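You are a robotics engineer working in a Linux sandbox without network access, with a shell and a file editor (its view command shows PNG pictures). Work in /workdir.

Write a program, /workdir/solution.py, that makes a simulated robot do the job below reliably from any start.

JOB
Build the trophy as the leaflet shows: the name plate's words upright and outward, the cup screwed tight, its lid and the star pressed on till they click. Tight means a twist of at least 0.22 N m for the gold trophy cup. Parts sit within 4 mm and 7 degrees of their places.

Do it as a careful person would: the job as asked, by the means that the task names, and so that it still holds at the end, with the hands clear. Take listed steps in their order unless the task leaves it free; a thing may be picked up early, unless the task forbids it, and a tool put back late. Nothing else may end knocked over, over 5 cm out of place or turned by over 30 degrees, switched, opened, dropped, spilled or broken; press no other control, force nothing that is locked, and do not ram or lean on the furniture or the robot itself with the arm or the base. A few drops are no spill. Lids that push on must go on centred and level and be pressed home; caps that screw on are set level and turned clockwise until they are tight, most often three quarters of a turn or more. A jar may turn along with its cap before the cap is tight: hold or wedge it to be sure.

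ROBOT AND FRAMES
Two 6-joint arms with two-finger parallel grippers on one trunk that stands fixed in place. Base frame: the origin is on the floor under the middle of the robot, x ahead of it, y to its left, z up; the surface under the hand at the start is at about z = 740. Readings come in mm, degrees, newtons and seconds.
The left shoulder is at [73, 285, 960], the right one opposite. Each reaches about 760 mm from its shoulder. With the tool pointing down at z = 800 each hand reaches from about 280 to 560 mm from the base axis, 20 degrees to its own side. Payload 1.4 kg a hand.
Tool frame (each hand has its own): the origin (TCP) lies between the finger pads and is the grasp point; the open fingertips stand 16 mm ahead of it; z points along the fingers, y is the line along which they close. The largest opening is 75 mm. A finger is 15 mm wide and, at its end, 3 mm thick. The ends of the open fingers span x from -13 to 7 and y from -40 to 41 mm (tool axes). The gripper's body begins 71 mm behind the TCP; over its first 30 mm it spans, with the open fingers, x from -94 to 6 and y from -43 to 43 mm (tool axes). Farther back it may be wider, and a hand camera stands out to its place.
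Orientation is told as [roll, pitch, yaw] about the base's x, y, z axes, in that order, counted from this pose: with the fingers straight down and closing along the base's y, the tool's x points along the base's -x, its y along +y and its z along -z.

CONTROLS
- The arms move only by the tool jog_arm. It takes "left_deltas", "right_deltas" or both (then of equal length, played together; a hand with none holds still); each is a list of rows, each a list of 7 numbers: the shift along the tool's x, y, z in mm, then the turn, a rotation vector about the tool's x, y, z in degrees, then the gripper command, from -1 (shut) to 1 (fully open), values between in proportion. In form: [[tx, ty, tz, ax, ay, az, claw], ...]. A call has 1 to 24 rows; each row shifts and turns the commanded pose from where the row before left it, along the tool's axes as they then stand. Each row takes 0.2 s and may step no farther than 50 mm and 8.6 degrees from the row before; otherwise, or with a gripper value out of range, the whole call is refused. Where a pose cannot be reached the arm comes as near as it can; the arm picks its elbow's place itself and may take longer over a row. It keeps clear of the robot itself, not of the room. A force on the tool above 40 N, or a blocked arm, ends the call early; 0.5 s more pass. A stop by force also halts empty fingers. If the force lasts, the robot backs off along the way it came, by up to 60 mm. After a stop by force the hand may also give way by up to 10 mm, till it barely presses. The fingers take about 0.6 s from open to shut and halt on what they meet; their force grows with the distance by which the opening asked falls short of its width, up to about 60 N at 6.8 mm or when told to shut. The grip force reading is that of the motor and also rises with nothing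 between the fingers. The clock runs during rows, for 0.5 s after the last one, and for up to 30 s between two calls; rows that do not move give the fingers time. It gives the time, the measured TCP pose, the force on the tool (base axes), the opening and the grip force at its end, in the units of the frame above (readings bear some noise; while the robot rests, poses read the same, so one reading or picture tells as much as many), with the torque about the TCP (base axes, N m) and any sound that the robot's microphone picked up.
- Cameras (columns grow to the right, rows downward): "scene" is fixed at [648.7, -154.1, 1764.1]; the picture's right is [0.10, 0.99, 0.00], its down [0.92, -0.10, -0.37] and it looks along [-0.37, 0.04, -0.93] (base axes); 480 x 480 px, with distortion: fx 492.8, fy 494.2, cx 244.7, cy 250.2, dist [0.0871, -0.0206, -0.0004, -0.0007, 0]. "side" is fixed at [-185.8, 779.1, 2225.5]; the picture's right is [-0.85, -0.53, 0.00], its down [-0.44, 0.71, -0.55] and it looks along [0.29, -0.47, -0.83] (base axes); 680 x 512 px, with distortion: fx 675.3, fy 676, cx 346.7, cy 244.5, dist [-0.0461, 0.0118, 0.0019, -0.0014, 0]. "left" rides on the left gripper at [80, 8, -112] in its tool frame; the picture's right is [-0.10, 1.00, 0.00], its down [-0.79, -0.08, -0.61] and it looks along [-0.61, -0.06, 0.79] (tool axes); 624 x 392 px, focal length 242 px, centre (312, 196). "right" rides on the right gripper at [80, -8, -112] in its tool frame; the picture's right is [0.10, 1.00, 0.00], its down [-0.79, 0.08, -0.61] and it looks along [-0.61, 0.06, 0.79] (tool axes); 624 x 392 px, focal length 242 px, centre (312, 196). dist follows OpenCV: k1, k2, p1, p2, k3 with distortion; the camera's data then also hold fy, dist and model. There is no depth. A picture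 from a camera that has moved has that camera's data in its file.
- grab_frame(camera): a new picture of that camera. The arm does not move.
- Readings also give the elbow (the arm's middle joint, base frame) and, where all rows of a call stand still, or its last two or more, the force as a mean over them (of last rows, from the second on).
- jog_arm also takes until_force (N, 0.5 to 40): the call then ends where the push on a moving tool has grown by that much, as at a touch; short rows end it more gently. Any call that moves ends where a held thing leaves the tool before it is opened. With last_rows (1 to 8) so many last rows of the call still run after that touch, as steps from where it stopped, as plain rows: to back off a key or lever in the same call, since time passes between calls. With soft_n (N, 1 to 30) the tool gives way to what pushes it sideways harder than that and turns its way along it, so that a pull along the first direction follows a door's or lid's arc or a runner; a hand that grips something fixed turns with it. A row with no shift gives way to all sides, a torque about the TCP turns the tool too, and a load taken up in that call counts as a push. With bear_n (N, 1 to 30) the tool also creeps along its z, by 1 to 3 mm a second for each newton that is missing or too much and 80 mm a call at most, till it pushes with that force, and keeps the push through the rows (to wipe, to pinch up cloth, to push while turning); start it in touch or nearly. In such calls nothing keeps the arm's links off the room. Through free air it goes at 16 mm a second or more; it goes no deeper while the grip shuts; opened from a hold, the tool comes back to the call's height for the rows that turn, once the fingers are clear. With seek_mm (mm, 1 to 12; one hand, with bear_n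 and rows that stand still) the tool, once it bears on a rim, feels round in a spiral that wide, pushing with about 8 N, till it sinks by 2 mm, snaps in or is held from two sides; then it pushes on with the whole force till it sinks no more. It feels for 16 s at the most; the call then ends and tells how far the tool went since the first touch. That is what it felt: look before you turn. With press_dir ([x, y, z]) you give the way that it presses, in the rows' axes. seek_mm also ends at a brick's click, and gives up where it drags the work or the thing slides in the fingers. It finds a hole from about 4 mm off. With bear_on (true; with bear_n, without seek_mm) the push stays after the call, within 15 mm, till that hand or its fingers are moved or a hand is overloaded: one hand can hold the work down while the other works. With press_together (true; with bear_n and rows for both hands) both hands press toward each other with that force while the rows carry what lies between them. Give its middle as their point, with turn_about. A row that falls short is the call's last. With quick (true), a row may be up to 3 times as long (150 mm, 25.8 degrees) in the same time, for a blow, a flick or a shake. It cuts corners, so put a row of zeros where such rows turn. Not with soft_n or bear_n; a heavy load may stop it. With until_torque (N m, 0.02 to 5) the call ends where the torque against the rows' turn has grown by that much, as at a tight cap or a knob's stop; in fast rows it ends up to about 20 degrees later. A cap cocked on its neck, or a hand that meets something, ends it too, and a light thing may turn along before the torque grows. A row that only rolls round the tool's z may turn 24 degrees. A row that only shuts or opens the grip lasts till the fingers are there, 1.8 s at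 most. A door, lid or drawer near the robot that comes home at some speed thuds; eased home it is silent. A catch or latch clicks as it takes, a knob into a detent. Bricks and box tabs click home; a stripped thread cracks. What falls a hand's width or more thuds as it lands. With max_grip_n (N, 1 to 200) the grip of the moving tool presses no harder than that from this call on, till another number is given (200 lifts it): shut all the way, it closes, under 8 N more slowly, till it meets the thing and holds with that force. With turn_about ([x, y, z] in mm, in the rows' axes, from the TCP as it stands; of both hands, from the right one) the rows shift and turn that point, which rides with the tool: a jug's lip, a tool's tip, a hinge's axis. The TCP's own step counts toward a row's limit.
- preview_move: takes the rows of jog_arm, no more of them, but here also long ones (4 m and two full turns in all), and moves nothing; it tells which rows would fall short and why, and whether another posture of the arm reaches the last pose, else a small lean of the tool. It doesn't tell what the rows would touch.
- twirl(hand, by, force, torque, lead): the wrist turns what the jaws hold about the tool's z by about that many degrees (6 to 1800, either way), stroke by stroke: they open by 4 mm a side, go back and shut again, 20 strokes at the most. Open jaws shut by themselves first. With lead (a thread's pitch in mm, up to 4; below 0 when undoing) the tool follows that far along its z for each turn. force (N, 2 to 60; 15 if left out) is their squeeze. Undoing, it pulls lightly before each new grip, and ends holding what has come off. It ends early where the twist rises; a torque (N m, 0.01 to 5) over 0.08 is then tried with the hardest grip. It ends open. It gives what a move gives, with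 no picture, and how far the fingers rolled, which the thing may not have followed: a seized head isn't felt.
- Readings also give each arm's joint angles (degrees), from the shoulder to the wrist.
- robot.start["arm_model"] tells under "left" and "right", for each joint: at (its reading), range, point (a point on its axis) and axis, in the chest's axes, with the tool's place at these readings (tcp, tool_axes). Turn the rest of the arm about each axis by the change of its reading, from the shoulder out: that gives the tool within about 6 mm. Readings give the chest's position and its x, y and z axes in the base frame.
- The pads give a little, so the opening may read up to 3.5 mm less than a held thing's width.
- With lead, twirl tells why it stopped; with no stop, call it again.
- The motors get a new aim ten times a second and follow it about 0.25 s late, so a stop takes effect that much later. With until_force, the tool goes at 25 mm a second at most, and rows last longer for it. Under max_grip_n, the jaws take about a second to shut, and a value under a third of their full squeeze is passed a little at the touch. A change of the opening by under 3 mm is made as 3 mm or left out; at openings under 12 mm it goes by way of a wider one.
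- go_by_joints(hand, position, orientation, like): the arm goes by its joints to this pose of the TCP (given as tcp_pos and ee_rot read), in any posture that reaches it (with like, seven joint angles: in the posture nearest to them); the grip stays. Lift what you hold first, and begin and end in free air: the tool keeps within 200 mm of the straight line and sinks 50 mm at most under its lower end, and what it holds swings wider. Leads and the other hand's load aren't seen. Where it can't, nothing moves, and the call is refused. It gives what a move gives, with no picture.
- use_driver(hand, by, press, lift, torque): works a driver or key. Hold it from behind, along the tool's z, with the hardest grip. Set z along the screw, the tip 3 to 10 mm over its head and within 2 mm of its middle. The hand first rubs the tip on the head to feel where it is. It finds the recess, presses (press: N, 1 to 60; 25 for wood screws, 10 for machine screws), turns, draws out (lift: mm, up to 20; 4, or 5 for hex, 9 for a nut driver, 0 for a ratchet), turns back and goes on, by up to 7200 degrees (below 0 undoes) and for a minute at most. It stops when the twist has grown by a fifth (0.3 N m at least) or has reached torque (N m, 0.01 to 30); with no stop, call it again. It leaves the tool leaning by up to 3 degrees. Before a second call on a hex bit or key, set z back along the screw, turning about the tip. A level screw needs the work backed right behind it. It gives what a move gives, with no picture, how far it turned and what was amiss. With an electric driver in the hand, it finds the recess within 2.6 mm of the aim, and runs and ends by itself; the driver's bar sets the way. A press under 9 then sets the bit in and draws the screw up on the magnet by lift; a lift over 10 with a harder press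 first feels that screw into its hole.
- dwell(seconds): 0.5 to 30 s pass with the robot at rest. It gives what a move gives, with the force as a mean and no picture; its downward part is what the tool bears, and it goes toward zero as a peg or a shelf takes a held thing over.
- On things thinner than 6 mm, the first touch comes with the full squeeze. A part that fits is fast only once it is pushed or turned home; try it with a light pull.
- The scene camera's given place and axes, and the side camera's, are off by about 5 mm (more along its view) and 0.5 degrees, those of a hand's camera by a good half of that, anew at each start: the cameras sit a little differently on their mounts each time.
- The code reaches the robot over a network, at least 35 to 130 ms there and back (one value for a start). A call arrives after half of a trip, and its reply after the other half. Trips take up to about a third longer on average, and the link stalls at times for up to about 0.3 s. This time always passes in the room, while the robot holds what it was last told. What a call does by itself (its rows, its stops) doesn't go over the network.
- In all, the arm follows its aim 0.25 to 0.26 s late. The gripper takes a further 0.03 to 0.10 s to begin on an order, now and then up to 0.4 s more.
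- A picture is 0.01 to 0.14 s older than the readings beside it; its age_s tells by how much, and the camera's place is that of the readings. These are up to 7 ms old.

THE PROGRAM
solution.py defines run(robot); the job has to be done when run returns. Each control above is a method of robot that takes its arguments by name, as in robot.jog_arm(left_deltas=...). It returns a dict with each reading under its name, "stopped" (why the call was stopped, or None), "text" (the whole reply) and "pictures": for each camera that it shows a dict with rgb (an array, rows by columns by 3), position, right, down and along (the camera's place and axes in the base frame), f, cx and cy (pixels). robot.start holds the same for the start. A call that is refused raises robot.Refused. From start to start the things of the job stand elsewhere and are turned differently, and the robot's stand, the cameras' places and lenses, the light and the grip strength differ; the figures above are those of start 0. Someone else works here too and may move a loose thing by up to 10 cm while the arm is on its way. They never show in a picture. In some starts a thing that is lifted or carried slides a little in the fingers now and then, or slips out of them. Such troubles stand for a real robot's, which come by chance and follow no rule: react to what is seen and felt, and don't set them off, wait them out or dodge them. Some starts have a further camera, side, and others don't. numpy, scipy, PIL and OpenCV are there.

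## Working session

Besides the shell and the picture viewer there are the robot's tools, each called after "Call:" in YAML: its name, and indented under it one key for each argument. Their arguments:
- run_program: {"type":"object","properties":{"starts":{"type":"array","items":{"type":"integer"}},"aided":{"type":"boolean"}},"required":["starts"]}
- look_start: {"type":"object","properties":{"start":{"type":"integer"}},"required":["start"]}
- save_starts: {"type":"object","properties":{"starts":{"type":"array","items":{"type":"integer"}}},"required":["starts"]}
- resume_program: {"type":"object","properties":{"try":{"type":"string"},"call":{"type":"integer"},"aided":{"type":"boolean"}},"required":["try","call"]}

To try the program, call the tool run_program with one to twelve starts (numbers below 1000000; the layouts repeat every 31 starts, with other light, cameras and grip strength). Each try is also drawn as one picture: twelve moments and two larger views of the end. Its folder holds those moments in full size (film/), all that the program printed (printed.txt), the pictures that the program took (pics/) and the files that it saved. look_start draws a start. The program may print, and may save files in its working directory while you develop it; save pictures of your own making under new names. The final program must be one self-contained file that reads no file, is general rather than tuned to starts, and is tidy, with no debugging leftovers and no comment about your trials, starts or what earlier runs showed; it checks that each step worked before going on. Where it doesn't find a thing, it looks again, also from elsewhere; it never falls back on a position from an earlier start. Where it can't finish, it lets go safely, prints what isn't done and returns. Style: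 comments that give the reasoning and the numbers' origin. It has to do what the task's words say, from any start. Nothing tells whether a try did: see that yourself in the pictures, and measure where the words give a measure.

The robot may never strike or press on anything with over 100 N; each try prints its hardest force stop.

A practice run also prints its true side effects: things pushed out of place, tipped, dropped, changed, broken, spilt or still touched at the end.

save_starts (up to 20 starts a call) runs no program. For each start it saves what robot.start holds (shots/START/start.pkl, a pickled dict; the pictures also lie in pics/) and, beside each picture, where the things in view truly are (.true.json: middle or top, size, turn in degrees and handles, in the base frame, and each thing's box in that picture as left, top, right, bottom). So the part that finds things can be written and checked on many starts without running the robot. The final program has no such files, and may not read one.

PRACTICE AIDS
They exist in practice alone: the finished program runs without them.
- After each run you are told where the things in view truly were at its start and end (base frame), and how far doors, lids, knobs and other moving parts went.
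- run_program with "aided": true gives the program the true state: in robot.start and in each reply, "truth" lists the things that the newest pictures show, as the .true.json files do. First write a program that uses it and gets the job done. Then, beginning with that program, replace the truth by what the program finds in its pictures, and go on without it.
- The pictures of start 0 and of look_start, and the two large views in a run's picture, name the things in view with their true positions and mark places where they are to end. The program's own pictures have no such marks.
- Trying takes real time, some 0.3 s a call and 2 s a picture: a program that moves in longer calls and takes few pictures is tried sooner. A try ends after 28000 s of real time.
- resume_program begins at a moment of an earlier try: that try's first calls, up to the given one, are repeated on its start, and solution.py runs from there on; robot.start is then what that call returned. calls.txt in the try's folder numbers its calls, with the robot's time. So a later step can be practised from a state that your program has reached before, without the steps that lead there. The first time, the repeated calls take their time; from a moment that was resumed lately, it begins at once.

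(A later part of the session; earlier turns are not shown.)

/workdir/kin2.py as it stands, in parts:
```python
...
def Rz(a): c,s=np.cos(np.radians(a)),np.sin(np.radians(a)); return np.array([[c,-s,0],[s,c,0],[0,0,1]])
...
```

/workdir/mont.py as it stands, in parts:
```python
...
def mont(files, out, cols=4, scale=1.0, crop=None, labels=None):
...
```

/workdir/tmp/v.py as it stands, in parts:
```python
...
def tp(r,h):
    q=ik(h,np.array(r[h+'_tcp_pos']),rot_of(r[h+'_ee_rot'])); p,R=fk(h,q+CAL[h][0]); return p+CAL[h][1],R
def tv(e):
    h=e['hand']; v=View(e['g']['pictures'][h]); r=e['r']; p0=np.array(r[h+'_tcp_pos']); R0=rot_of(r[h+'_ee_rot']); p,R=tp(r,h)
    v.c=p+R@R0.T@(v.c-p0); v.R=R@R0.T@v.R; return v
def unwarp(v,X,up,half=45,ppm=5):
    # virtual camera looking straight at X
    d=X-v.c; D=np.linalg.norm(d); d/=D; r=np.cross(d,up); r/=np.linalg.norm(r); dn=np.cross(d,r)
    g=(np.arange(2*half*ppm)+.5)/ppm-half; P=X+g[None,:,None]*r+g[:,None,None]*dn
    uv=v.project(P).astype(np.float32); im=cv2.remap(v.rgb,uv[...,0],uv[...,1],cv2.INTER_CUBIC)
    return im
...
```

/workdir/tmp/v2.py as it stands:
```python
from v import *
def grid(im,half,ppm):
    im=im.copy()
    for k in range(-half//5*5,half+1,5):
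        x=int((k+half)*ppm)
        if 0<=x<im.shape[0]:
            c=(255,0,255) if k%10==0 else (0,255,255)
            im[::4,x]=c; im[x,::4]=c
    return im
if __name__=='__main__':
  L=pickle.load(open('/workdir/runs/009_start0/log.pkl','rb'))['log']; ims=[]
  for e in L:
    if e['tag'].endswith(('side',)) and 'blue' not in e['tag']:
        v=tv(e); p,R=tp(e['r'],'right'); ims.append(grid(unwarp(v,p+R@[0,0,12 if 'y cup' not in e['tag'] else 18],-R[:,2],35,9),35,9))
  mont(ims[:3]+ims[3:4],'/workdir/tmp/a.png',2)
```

View /workdir/tmp/a.png

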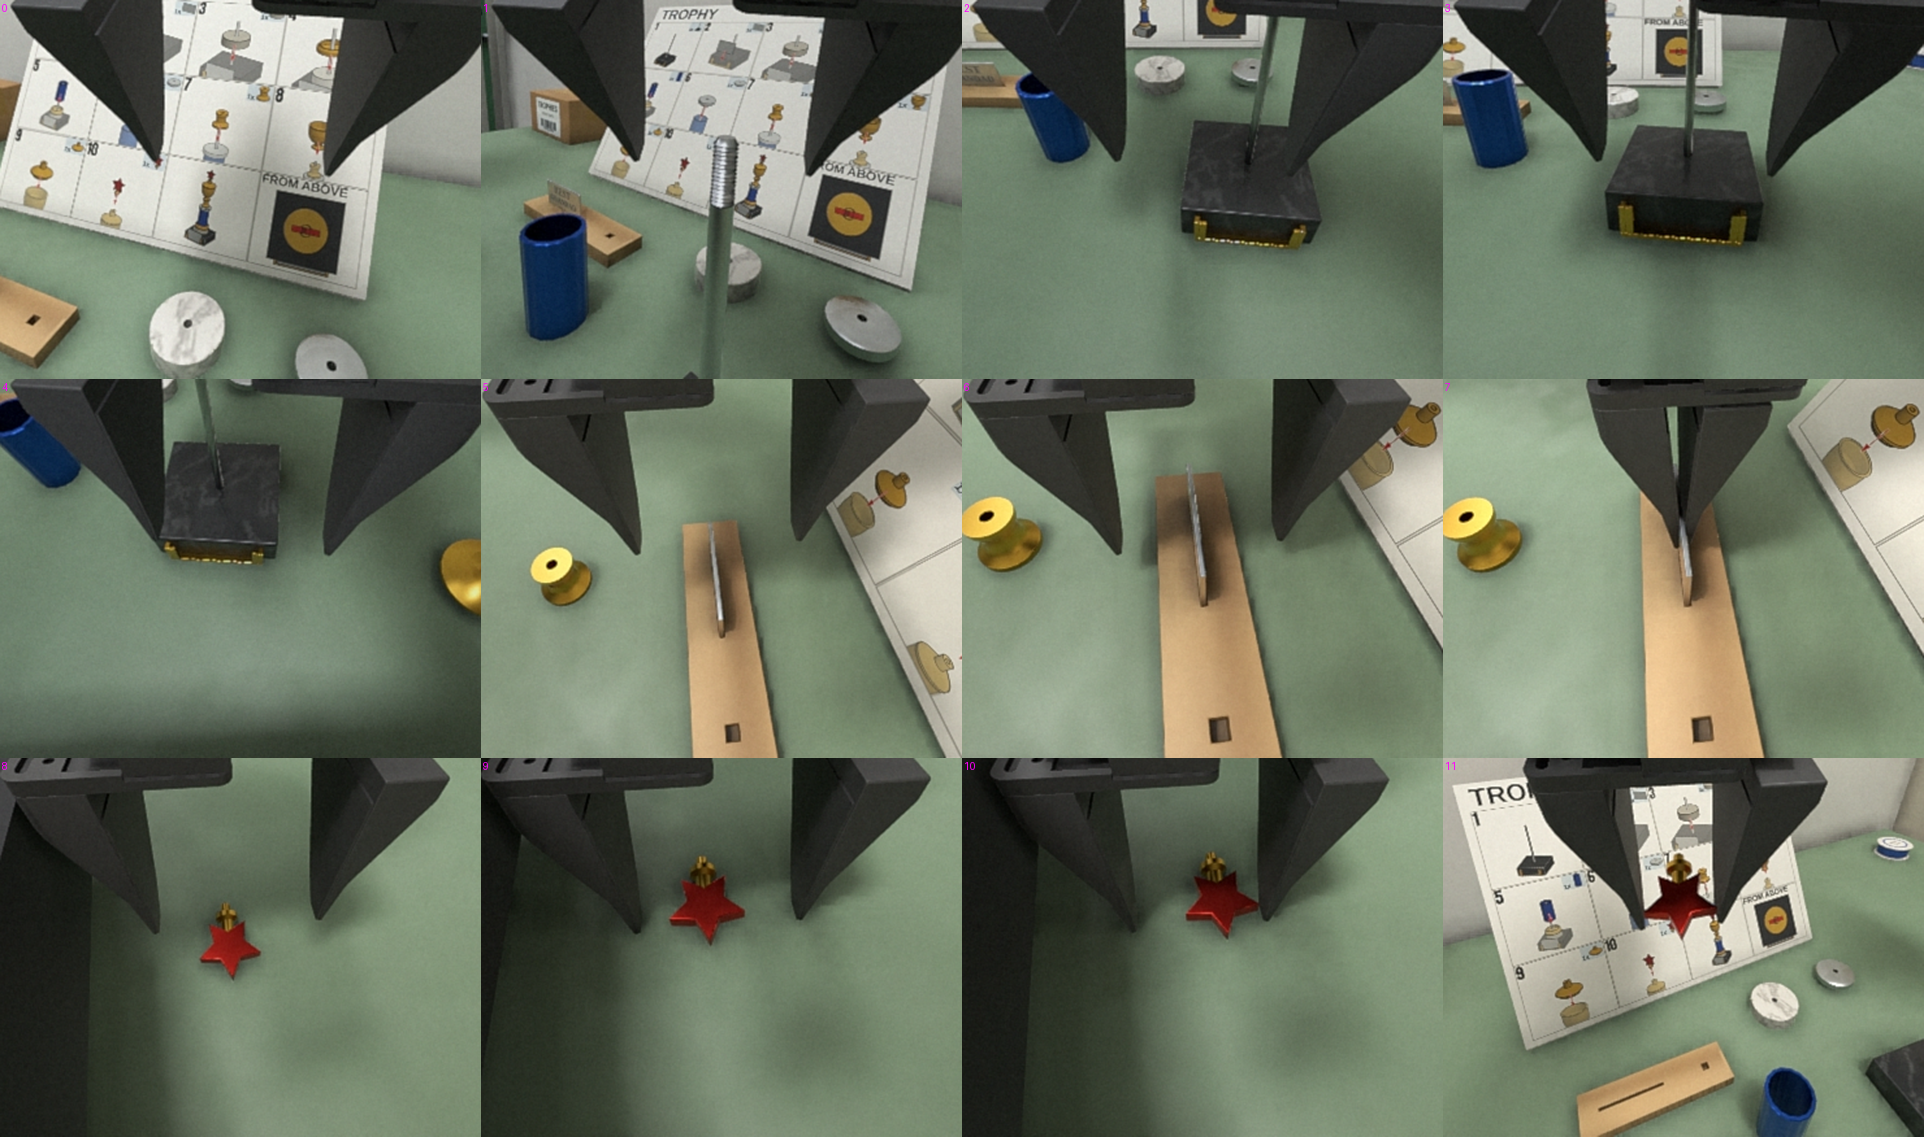

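```bash
cd /workdir/tmp; cat > v4.py <<'E'
from v2 import *
L=pickle.load(open('/workdir/runs/010_start0/log.pkl','rb'))['log']
b=np.array([336.,-165,740])+Rz(-98)@[0,2.5,0]; up=np.array([0,0,1.])
ims=[unwarp(tv(L[1]),b+[0,0,160],up,15,20)]
ims.append(unwarp(tv(L[3]),b+Rz(-98)@[0,-47,18],up,50,6))
L2=pickle.load(open('/workdir/runs/007_start0/log.pkl','rb'))['log']
ims.append(unwarp(tv(L2[2]),b+Rz(-98)@[0,-47,18],Rz(-98)@[0,1,0],50,6))
for i,h,z in [(9,'left',10),(21,'left',10),(22,'left',10)]:
    p,R=tp(L[i]['r'],h); ims.append(grid(unwarp(tv(L[i]),p+R@[0,0,z],-R[:,2],30,10),30,10))
mont(ims,'a.png',3)
E
python3 v4.py
```

```text
(no output)
```

View /workdir/tmp/a.png

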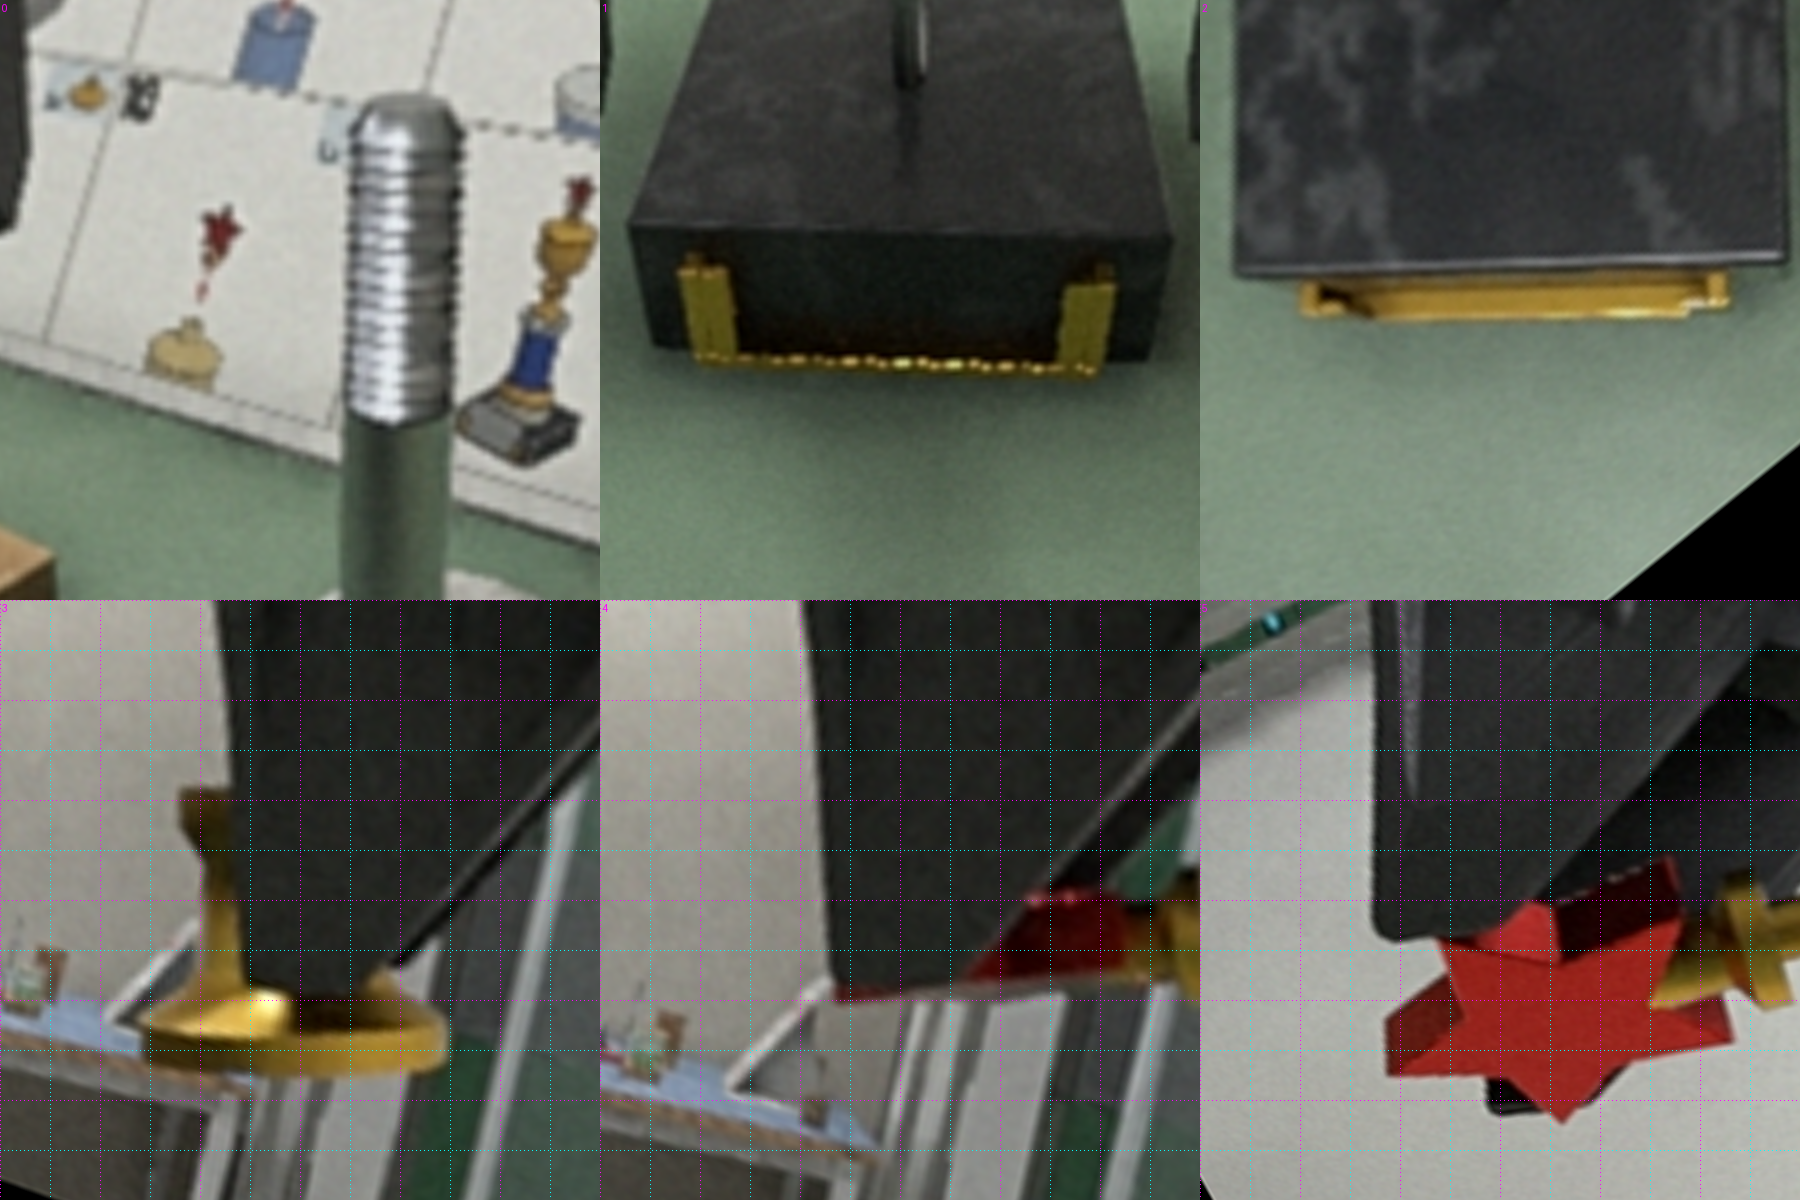

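```bash
cd /workdir && ls && wc -l *.py
```

```text
cal1.py
cal2.py
cal3.py
cal4.py
dev.py
ex1.py
ex2.py
ex3.py
ex4.py
ex5.py
ex6.py
kin.py
kin2.py
mont.py
pics
runs
seg0.py
shots
solution.py
start0
tmp
truth.py
vis0.py
   38 cal1.py
   55 cal2.py
   32 cal3.py
   32 cal4.py
   45 dev.py
   49 ex1.py
   34 ex2.py
   18 ex3.py
   15 ex4.py
   29 ex5.py
   38 ex6.py
   36 kin.py
   37 kin2.py
   22 mont.py
   19 seg0.py
  120 solution.py
    8 truth.py
  117 vis0.py
  744 total
```

```bash
cd /workdir && cat kin2.py && cat vis0.py && cat dev.py
```

```text
import numpy as np
from scipy.spatial.transform import Rotation as Rot
DOWN=np.diag([-1.,1.,-1.])
J=[0,1,3,4,5,6]
def rot_of(rpy): return Rot.from_euler('xyz',rpy,degrees=True).as_matrix()@DOWN
def rpy_of(R): return Rot.from_matrix(R@DOWN).as_euler('xyz',degrees=True)
def Rx(a): c,s=np.cos(np.radians(a)),np.sin(np.radians(a)); return np.array([[1,0,0],[0,c,-s],[0,s,c]])
def Ry(a): c,s=np.cos(np.radians(a)),np.sin(np.radians(a)); return np.array([[c,0,s],[0,1,0],[-s,0,c]])
def Rz(a): c,s=np.cos(np.radians(a)),np.sin(np.radians(a)); return np.array([[c,-s,0],[s,c,0],[0,0,1]])
LIM=np.array([[-148,173],[-88,118],[2,175],[-88,88],[2,178],[-118,118]],float)
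SG={'left':1,'right':-1}
def chain(side,q):
    s=SG[side]
    R=Rz(-s*q[0]); p=np.array([60,300*s,960.]); P=[p];A=[np.array([0,0,-s])]
    p=p+R@[20,0,0]; P.append(p); A.append(R[:,1])
    R=R@Ry(q[1]); p=p+R@[0,0,264]; P.append(p); A.append(R[:,1])
    R=R@Ry(q[2]-90); p=p+R@[245,0,60]; P.append(p); A.append(R[:,1])
    R=R@Ry(q[3]-90); p=p+R@[0,0,-74]; P.append(p); A.append(s*R[:,0])
    R=R@Rx(s*(q[4]-90)); P.append(p); A.append(s*R[:,2])
    R=R@Rz(s*q[5]); p=p+R@[-44,0,-166.3]
    return p,R@DOWN,np.array(P),np.array(A)
def fk(side,q): return chain(side,q)[:2]
def ik(side,p,R):
    s=SG[side]; B=R@DOWN
    W=p-B@[-44,0,-166.3]-[60,300*s,960]
    az=np.degrees(np.arctan2(W[1],W[0]))
    M=Rz(-az)@B
    pitch,sw,roll=Rot.from_matrix(M).as_euler('YXZ',degrees=True)
    w=Rz(-az)@W+Ry(pitch)@[0,0,74]-[20,0,0]
    d=np.hypot(w[0],w[2]); l1=264; l2=np.hypot(245,60)
    if d>=l1+l2 or d<60: return None
    a=np.degrees(np.arccos((l1*l1+d*d-l2*l2)/(2*l1*d)))
    q2=np.degrees(np.arctan2(w[0],w[2]))-a
    e=np.degrees(np.arccos((d*d-l1*l1-l2*l2)/(2*l1*l2)))
    q3=e+np.degrees(np.arctan2(60,245))
    return np.array([-s*az,q2,q3,pitch-q2-q3+180,90+s*sw,s*roll])
def margin(q): return -1e9 if q is None else min((q-LIM[:,0]).min(),(LIM[:,1]-q).min())
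import numpy as np, cv2
from kin2 import *
def expm(w):
    return Rot.from_rotvec(w).as_matrix()
class View:
    def __init__(s,pic):
        rgb=pic['rgb']; s.f=pic['f']; s.cx=pic['cx']-.5; s.cy=pic['cy']-.5
        if 'dist' in pic:
            K=np.array([[pic['f'],0,s.cx],[0,pic['fy'],s.cy],[0,0,1]]); K2=K.copy(); K2[1,1]=s.f
            rgb=cv2.undistort(rgb,K,np.array(pic['dist']),None,K2)
        s.rgb=rgb; s.h,s.w=rgb.shape[:2]
        s.c=np.array(pic['position'],float); s.R=Rot.from_matrix(np.c_[pic['right'],pic['down'],pic['along']]).as_matrix()
        L=np.log(rgb.astype(np.float32)+20)
        s.col=np.dstack([L.mean(2),2*(L[...,1]-L[...,0]),1.2*(L[...,1]-L[...,2])])
        s.blocked=np.zeros((s.h,s.w),bool)
    def project(s,P):
        X=(P-s.c)@s.R; return X[...,:2]/np.maximum(X[...,2:],1)*s.f+[s.cx,s.cy]
    def ray(s,uv):
        uv=np.asarray(uv,float); d=np.concatenate([(uv-[s.cx,s.cy])/s.f,np.ones(uv.shape[:-1]+(1,))],-1)@s.R.T
        return d/np.linalg.norm(d,axis=-1,keepdims=True)
    def onplane(s,uv,z):
        d=s.ray(uv); return s.c+d*((z-s.c[2])/d[...,2:])
class Lathe:
    def __init__(s,outer,inner=(),rings=None):
        s.outer=np.array(outer,float); s.inner=np.array(inner,float).reshape(-1,2)
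        s.rings=np.array(outer if rings is None else rings,float)
    def inside(s,P,eps=.15):
        r=np.hypot(P[...,0],P[...,1]); z=P[...,2]
        m=(r<np.interp(z,s.outer[:,1],s.outer[:,0],-1,-1)-eps)&(z>s.outer[0,1]+eps)&(z<s.outer[-1,1]-eps)
        if len(s.inner): m&=r>np.interp(z,s.inner[:,1],s.inner[:,0],-1,-1)+eps
        return m
    def edges(s,eye,step):
        P=[];T=[]
        for r,z in s.rings:
            a=np.linspace(0,2*np.pi,int(max(8,2*np.pi*r/step)),endpoint=False)
            P.append(np.c_[r*np.cos(a),r*np.sin(a),z+0*a]); T.append(np.c_[-np.sin(a),np.cos(a),0*a])
        e=np.hypot(*eye[:2]); a0=np.arctan2(eye[1],eye[0])
        for (r0,z0),(r1,z1) in zip(s.outer[:-1],s.outer[1:]):
            if z1-z0<1e-3: continue
            k=(r1-r0)/(z1-z0); cosd=(r0+k*(eye[2]-z0))/e
            if abs(cosd)>=1: continue
            n=int(np.hypot(r1-r0,z1-z0)/step+.5)
            u=(np.arange(n)+.5)/max(n,1); r=r0+u*(r1-r0); z=z0+u*(z1-z0)
            for a in a0+np.arccos(cosd)*np.array([1,-1]):
                P.append(np.c_[r*np.cos(a),r*np.sin(a),z]); T.append(np.tile([k*np.cos(a),k*np.sin(a),1],(n,1)))
        return np.vstack(P),np.vstack(T)
class Prism:
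    def __init__(s,poly,z0,z1):
        s.poly=np.array(poly,float); s.z=(z0,z1)
    def inside(s,P,eps=.15):
        a=s.poly; b=np.roll(a,-1,0); d=b-a; d/=np.linalg.norm(d,axis=1)[:,None]
        m=(P[...,2]>s.z[0]+eps)&(P[...,2]<s.z[1]-eps)
        for ai,di in zip(a,d): m=m&(di[0]*(P[...,1]-ai[1])-di[1]*(P[...,0]-ai[0])>eps)
        return m
    def edges(s,eye,step):
        P=[];T=[]
        for a,b in zip(s.poly,np.roll(s.poly,-1,0)):
            for p,q in [(np.r_[a,s.z[0]],np.r_[b,s.z[0]]),(np.r_[a,s.z[1]],np.r_[b,s.z[1]]),(np.r_[a,s.z[0]],np.r_[a,s.z[1]])]:
                n=int(np.linalg.norm(q-p)/step); u=(np.arange(n)+.5)[:,None]/max(n,1)
                P.append(p+u*(q-p)); T.append(np.tile(q-p,(n,1)))
        return np.vstack(P),np.vstack(T)
def Box(x0,x1,y0,y1,z0,z1): return Prism([(x0,y0),(x1,y0),(x1,y1),(x0,y1)],z0,z1)
class Group:
    def __init__(s,shown,hidden=()): s.shown=shown; s.all=list(shown)+list(hidden)
    def inside(s,P): return np.any([m.inside(P) for m in s.all],0)
    def edges(s,eye,step):
        e=[m.edges(eye,step) for m in s.shown]; return np.vstack([a for a,b in e]),np.vstack([b for a,b in e])
STEPS=np.r_[np.arange(.6,6,.6),np.arange(6,30,1.5),np.arange(30,130,3)]
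def visible(shape,eye,step):
    P,T=shape.edges(eye,step); d=eye-P; d/=np.linalg.norm(d,axis=1)[:,None]
    ok=~shape.inside(P[:,None]+d[:,None]*STEPS[:,None]).any(1)
    return P[ok],T[ok]/np.linalg.norm(T[ok],axis=1)[:,None]
def contour(view,shape,R,t,px=3):
    eye=R.T@(view.c-t); step=max(1,px*np.linalg.norm(eye)/view.f)
    P,T=visible(shape,eye,step); W=P@R.T+t
    uv=view.project(W); d=view.project(W+.2*T@R.T)-uv; ln=np.linalg.norm(d,axis=1)+1e-9
    n=np.c_[-d[:,1],d[:,0]]/ln[:,None]
    ok=(uv>3).all(1)&(uv<[view.w-4,view.h-4]).all(1)&((W-view.c)@view.R[:,2]>20)
    ok[ok]=~view.blocked[uv[ok,1].astype(int),uv[ok,0].astype(int)]
    return P[ok],uv[ok],n[ok]
def search(view,uv,n,reach):
    s=np.arange(-reach-1,reach+1.01,.5); tang=np.c_[n[:,1],-n[:,0]]
    prof=0
    for k in (-1,0,1):
        g=(uv[:,None]+n[:,None]*s[:,None]+k*tang[:,None]).astype(np.float32)
        prof=prof+cv2.remap(view.col,g[...,0],g[...,1],cv2.INTER_CUBIC,borderMode=cv2.BORDER_REPLICATE)/3
    G=np.linalg.norm(prof[:,2:]-prof[:,:-2],axis=2); s=s[1:-1]
    mid=G[:,1:-1]; peak=(mid>=G[:,:-2])&(mid>G[:,2:])
    k=np.argmax(peak*np.minimum(mid,.25+.2*mid)*np.exp(-.5*(s[1:-1]/reach)**2*2),1)+1; i=np.arange(len(uv))
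    a,b,c=G[i,k-1],G[i,k],G[i,k+1]
    off=s[k]+.25*(a-c)/np.minimum(a-2*b+c,-1e-6)
    return np.clip(off,-reach,reach),np.clip((b-.03)/.12,0,1)*peak[i,k-1]
def draw(view,items,scale=3,crop=None):
    im=cv2.resize(view.rgb,None,fx=scale,fy=scale,interpolation=cv2.INTER_CUBIC)
    for shape,R,t in items:
        P,uv,n=contour(view,shape,R,t)
        for u in (uv+.5)*scale-.5: cv2.circle(im,(int(round(u[0])),int(round(u[1]))),1 if scale>3 else 0,(255,0,255),-1)
    if crop is not None:
        x,y,r=crop; im=np.pad(im,((r*scale,)*2,(r*scale,)*2,(0,0)))[int(y)*scale:int(y+2*r)*scale,int(x)*scale:int(x+2*r)*scale]
    return im
def table_mask(view):
    L=np.log(cv2.GaussianBlur(view.rgb.astype(np.float32),(0,0),.7)+8); a=L[...,1]-L[...,0]; b=L[...,1]-L[...,2]
    g=(a>.0)&(a+b>.27)&(L.mean(2)>4)
    a0,b0=np.median(a[g]),np.median(b[g])
    return (abs(a-a0)<.075)&(abs(b-b0)<.13)&(L.mean(2)>3.7)
SH={'white marble drum':Lathe([(28,0),(28,18)],[(3.5,0),(3.5,18)],[(28,0),(28,18),(3.5,18)]),
'gold column dish':Lathe([(24,0),(27,6),(27,12)],[(22,4),(23.5,12)],[(27,12),(23.5,12)]),
'blue column':Lathe([(20,0),(20,70)],[(17,0),(17,70)],[(20,0),(20,70),(17,70)]),
'silver column top':Lathe([(16,0),(16,6),(24,6),(24,11),(12,16)],[(3.5,0),(3.5,16)],[(24,6),(24,11),(3.5,16)]),
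'gold cup stem':Lathe([(16,0),(16,3),(9,8),(9,22),(11,25),(11,28)],[(3.5,0),(3.5,28)],[(16,0),(11,28),(3.5,28)]),
'gold trophy cup':Lathe([(14,0),(14,2),(7,8),(7,12),(20,25),(25,40),(27.5,55),(27.5,58)],[(23,30),(23,58)],[(27.5,58),(23,58)]),
'gold cup lid':Lathe([(22,0),(22,6),(28,6),(28,9),(7,18),(7,30)],[(3,20),(3,30)],[(28,6),(7,30),(3,30)]),
'trophy base':Group([Box(-45,45,-45,45,0,34),Lathe([(3,34),(3,169)])]),
'parts stand':Box(-75,75,-20,20,0,14)}
def truepose(t):
    R=Rz(t['yaw']) if t['name'] in('trophy base','parts stand') else np.eye(3)
    return R,np.array([t['centre'][0],t['centre'][1],740.])+(R@[0,2.5,0] if t['name']=='trophy base' else 0)
import os, pickle, time
np.set_printoptions(precision=1,suppress=True,linewidth=170)
LOG=[]
CAL={'left':(np.array([0.45,0.45,0.74,-4.45,1.16,-0.93]),np.array([-15.7,-0.25,11.0])),'right':(np.array([-0.71,0.53,-1.93,7.19,-0.27,-1.69]),np.array([21.9,1.3,-10.1]))}
def rv(R): return Rot.from_matrix(R).as_rotvec(degrees=True)
class H:
    def __init__(s,robot,h,W):
        s.robot=robot; s.h=h; s.W=W; s.claw=1 if W['r'][h+'_opening']>70 else -1; s.d,s.b=CAL[h]
    @property
    def r(s): return s.W['r']
    def read(s): return np.array(s.r[s.h+'_tcp_pos']),rot_of(s.r[s.h+'_ee_rot'])
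    def q(s): return ik(s.h,*s.read())
    def pose(s): p,R=fk(s.h,s.q()+s.d); return p+s.b,R
    def qfor(s,p,R):
        q=ik(s.h,np.array(p,float)-s.b,R); return None if q is None else q-s.d
    def jog(s,rows,**kw):
        for i in range(0,len(rows),24):
            s.W['r']=s.robot.jog_arm(**{s.h+'_deltas':[list(map(float,a)) for a in rows[i:i+24]]},**kw)
            if s.r['stopped']: print('   STOP',s.r['stopped'],s.r[s.h+'_contact_force']); break
        return s.r
    def follow(s,qs,**kw):
        P=[fk(s.h,q) for q in qs]
        return s.jog([[*a[1].T@(b[0]-a[0]),*rv(a[1].T@b[1]),s.claw] for a,b in zip(P[:-1],P[1:])],**kw)
    def joints(s,p,R):
        q1=s.qfor(p,R); assert margin(q1)>0,(p,q1); q0=s.q(); n=1
        while True:
            qs=np.linspace(q0,q1,n+1); P=[fk(s.h,q) for q in qs]
            if all(np.linalg.norm(a[0]-b[0])<40 and np.linalg.norm(rv(a[1].T@b[1]))<8 for a,b in zip(P[:-1],P[1:])): break
            n+=1
        s.follow(qs)
    def line(s,p,R=None,step=30,fix=0,**kw):
        p0,R0=s.pose(); p=np.array(p,float); R=R0 if R is None else R; w=rv(R@R0.T)
        n=int(max(np.linalg.norm(p-p0)/step,np.linalg.norm(w)/7))+1
        qs=[s.qfor(p0+(p-p0)*u,Rot.from_rotvec(w*u,degrees=True).as_matrix()@R0) for u in np.linspace(0,1,n+1)]
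        s.follow(qs,**kw)
        for k in range(fix):
            if np.linalg.norm(s.pose()[0]-p)>1.5: s.line(p,R)
    def grip(s,c,**kw):
        s.claw=c; s.jog([[0,0,0,0,0,0,c]]*2,**kw); print('   opening',s.r[s.h+'_opening'],s.r[s.h+'_gripper_force'])
    def pic(s,tag,cam=None):
        cam=cam or s.h; g=s.robot.grab_frame(camera=cam); LOG.append(dict(tag=tag,hand=cam,r=s.r,g=g)); return g
def tool(side,p,tilt,roll=0):
    az=np.degrees(np.arctan2(p[1]-300*SG[side],p[0]-60))
    return Rz(az)@Ry(-tilt)@Rz(roll)@DOWN
def save(robot): pickle.dump(dict(start=robot.start,log=LOG),open('log.pkl','wb'))
```

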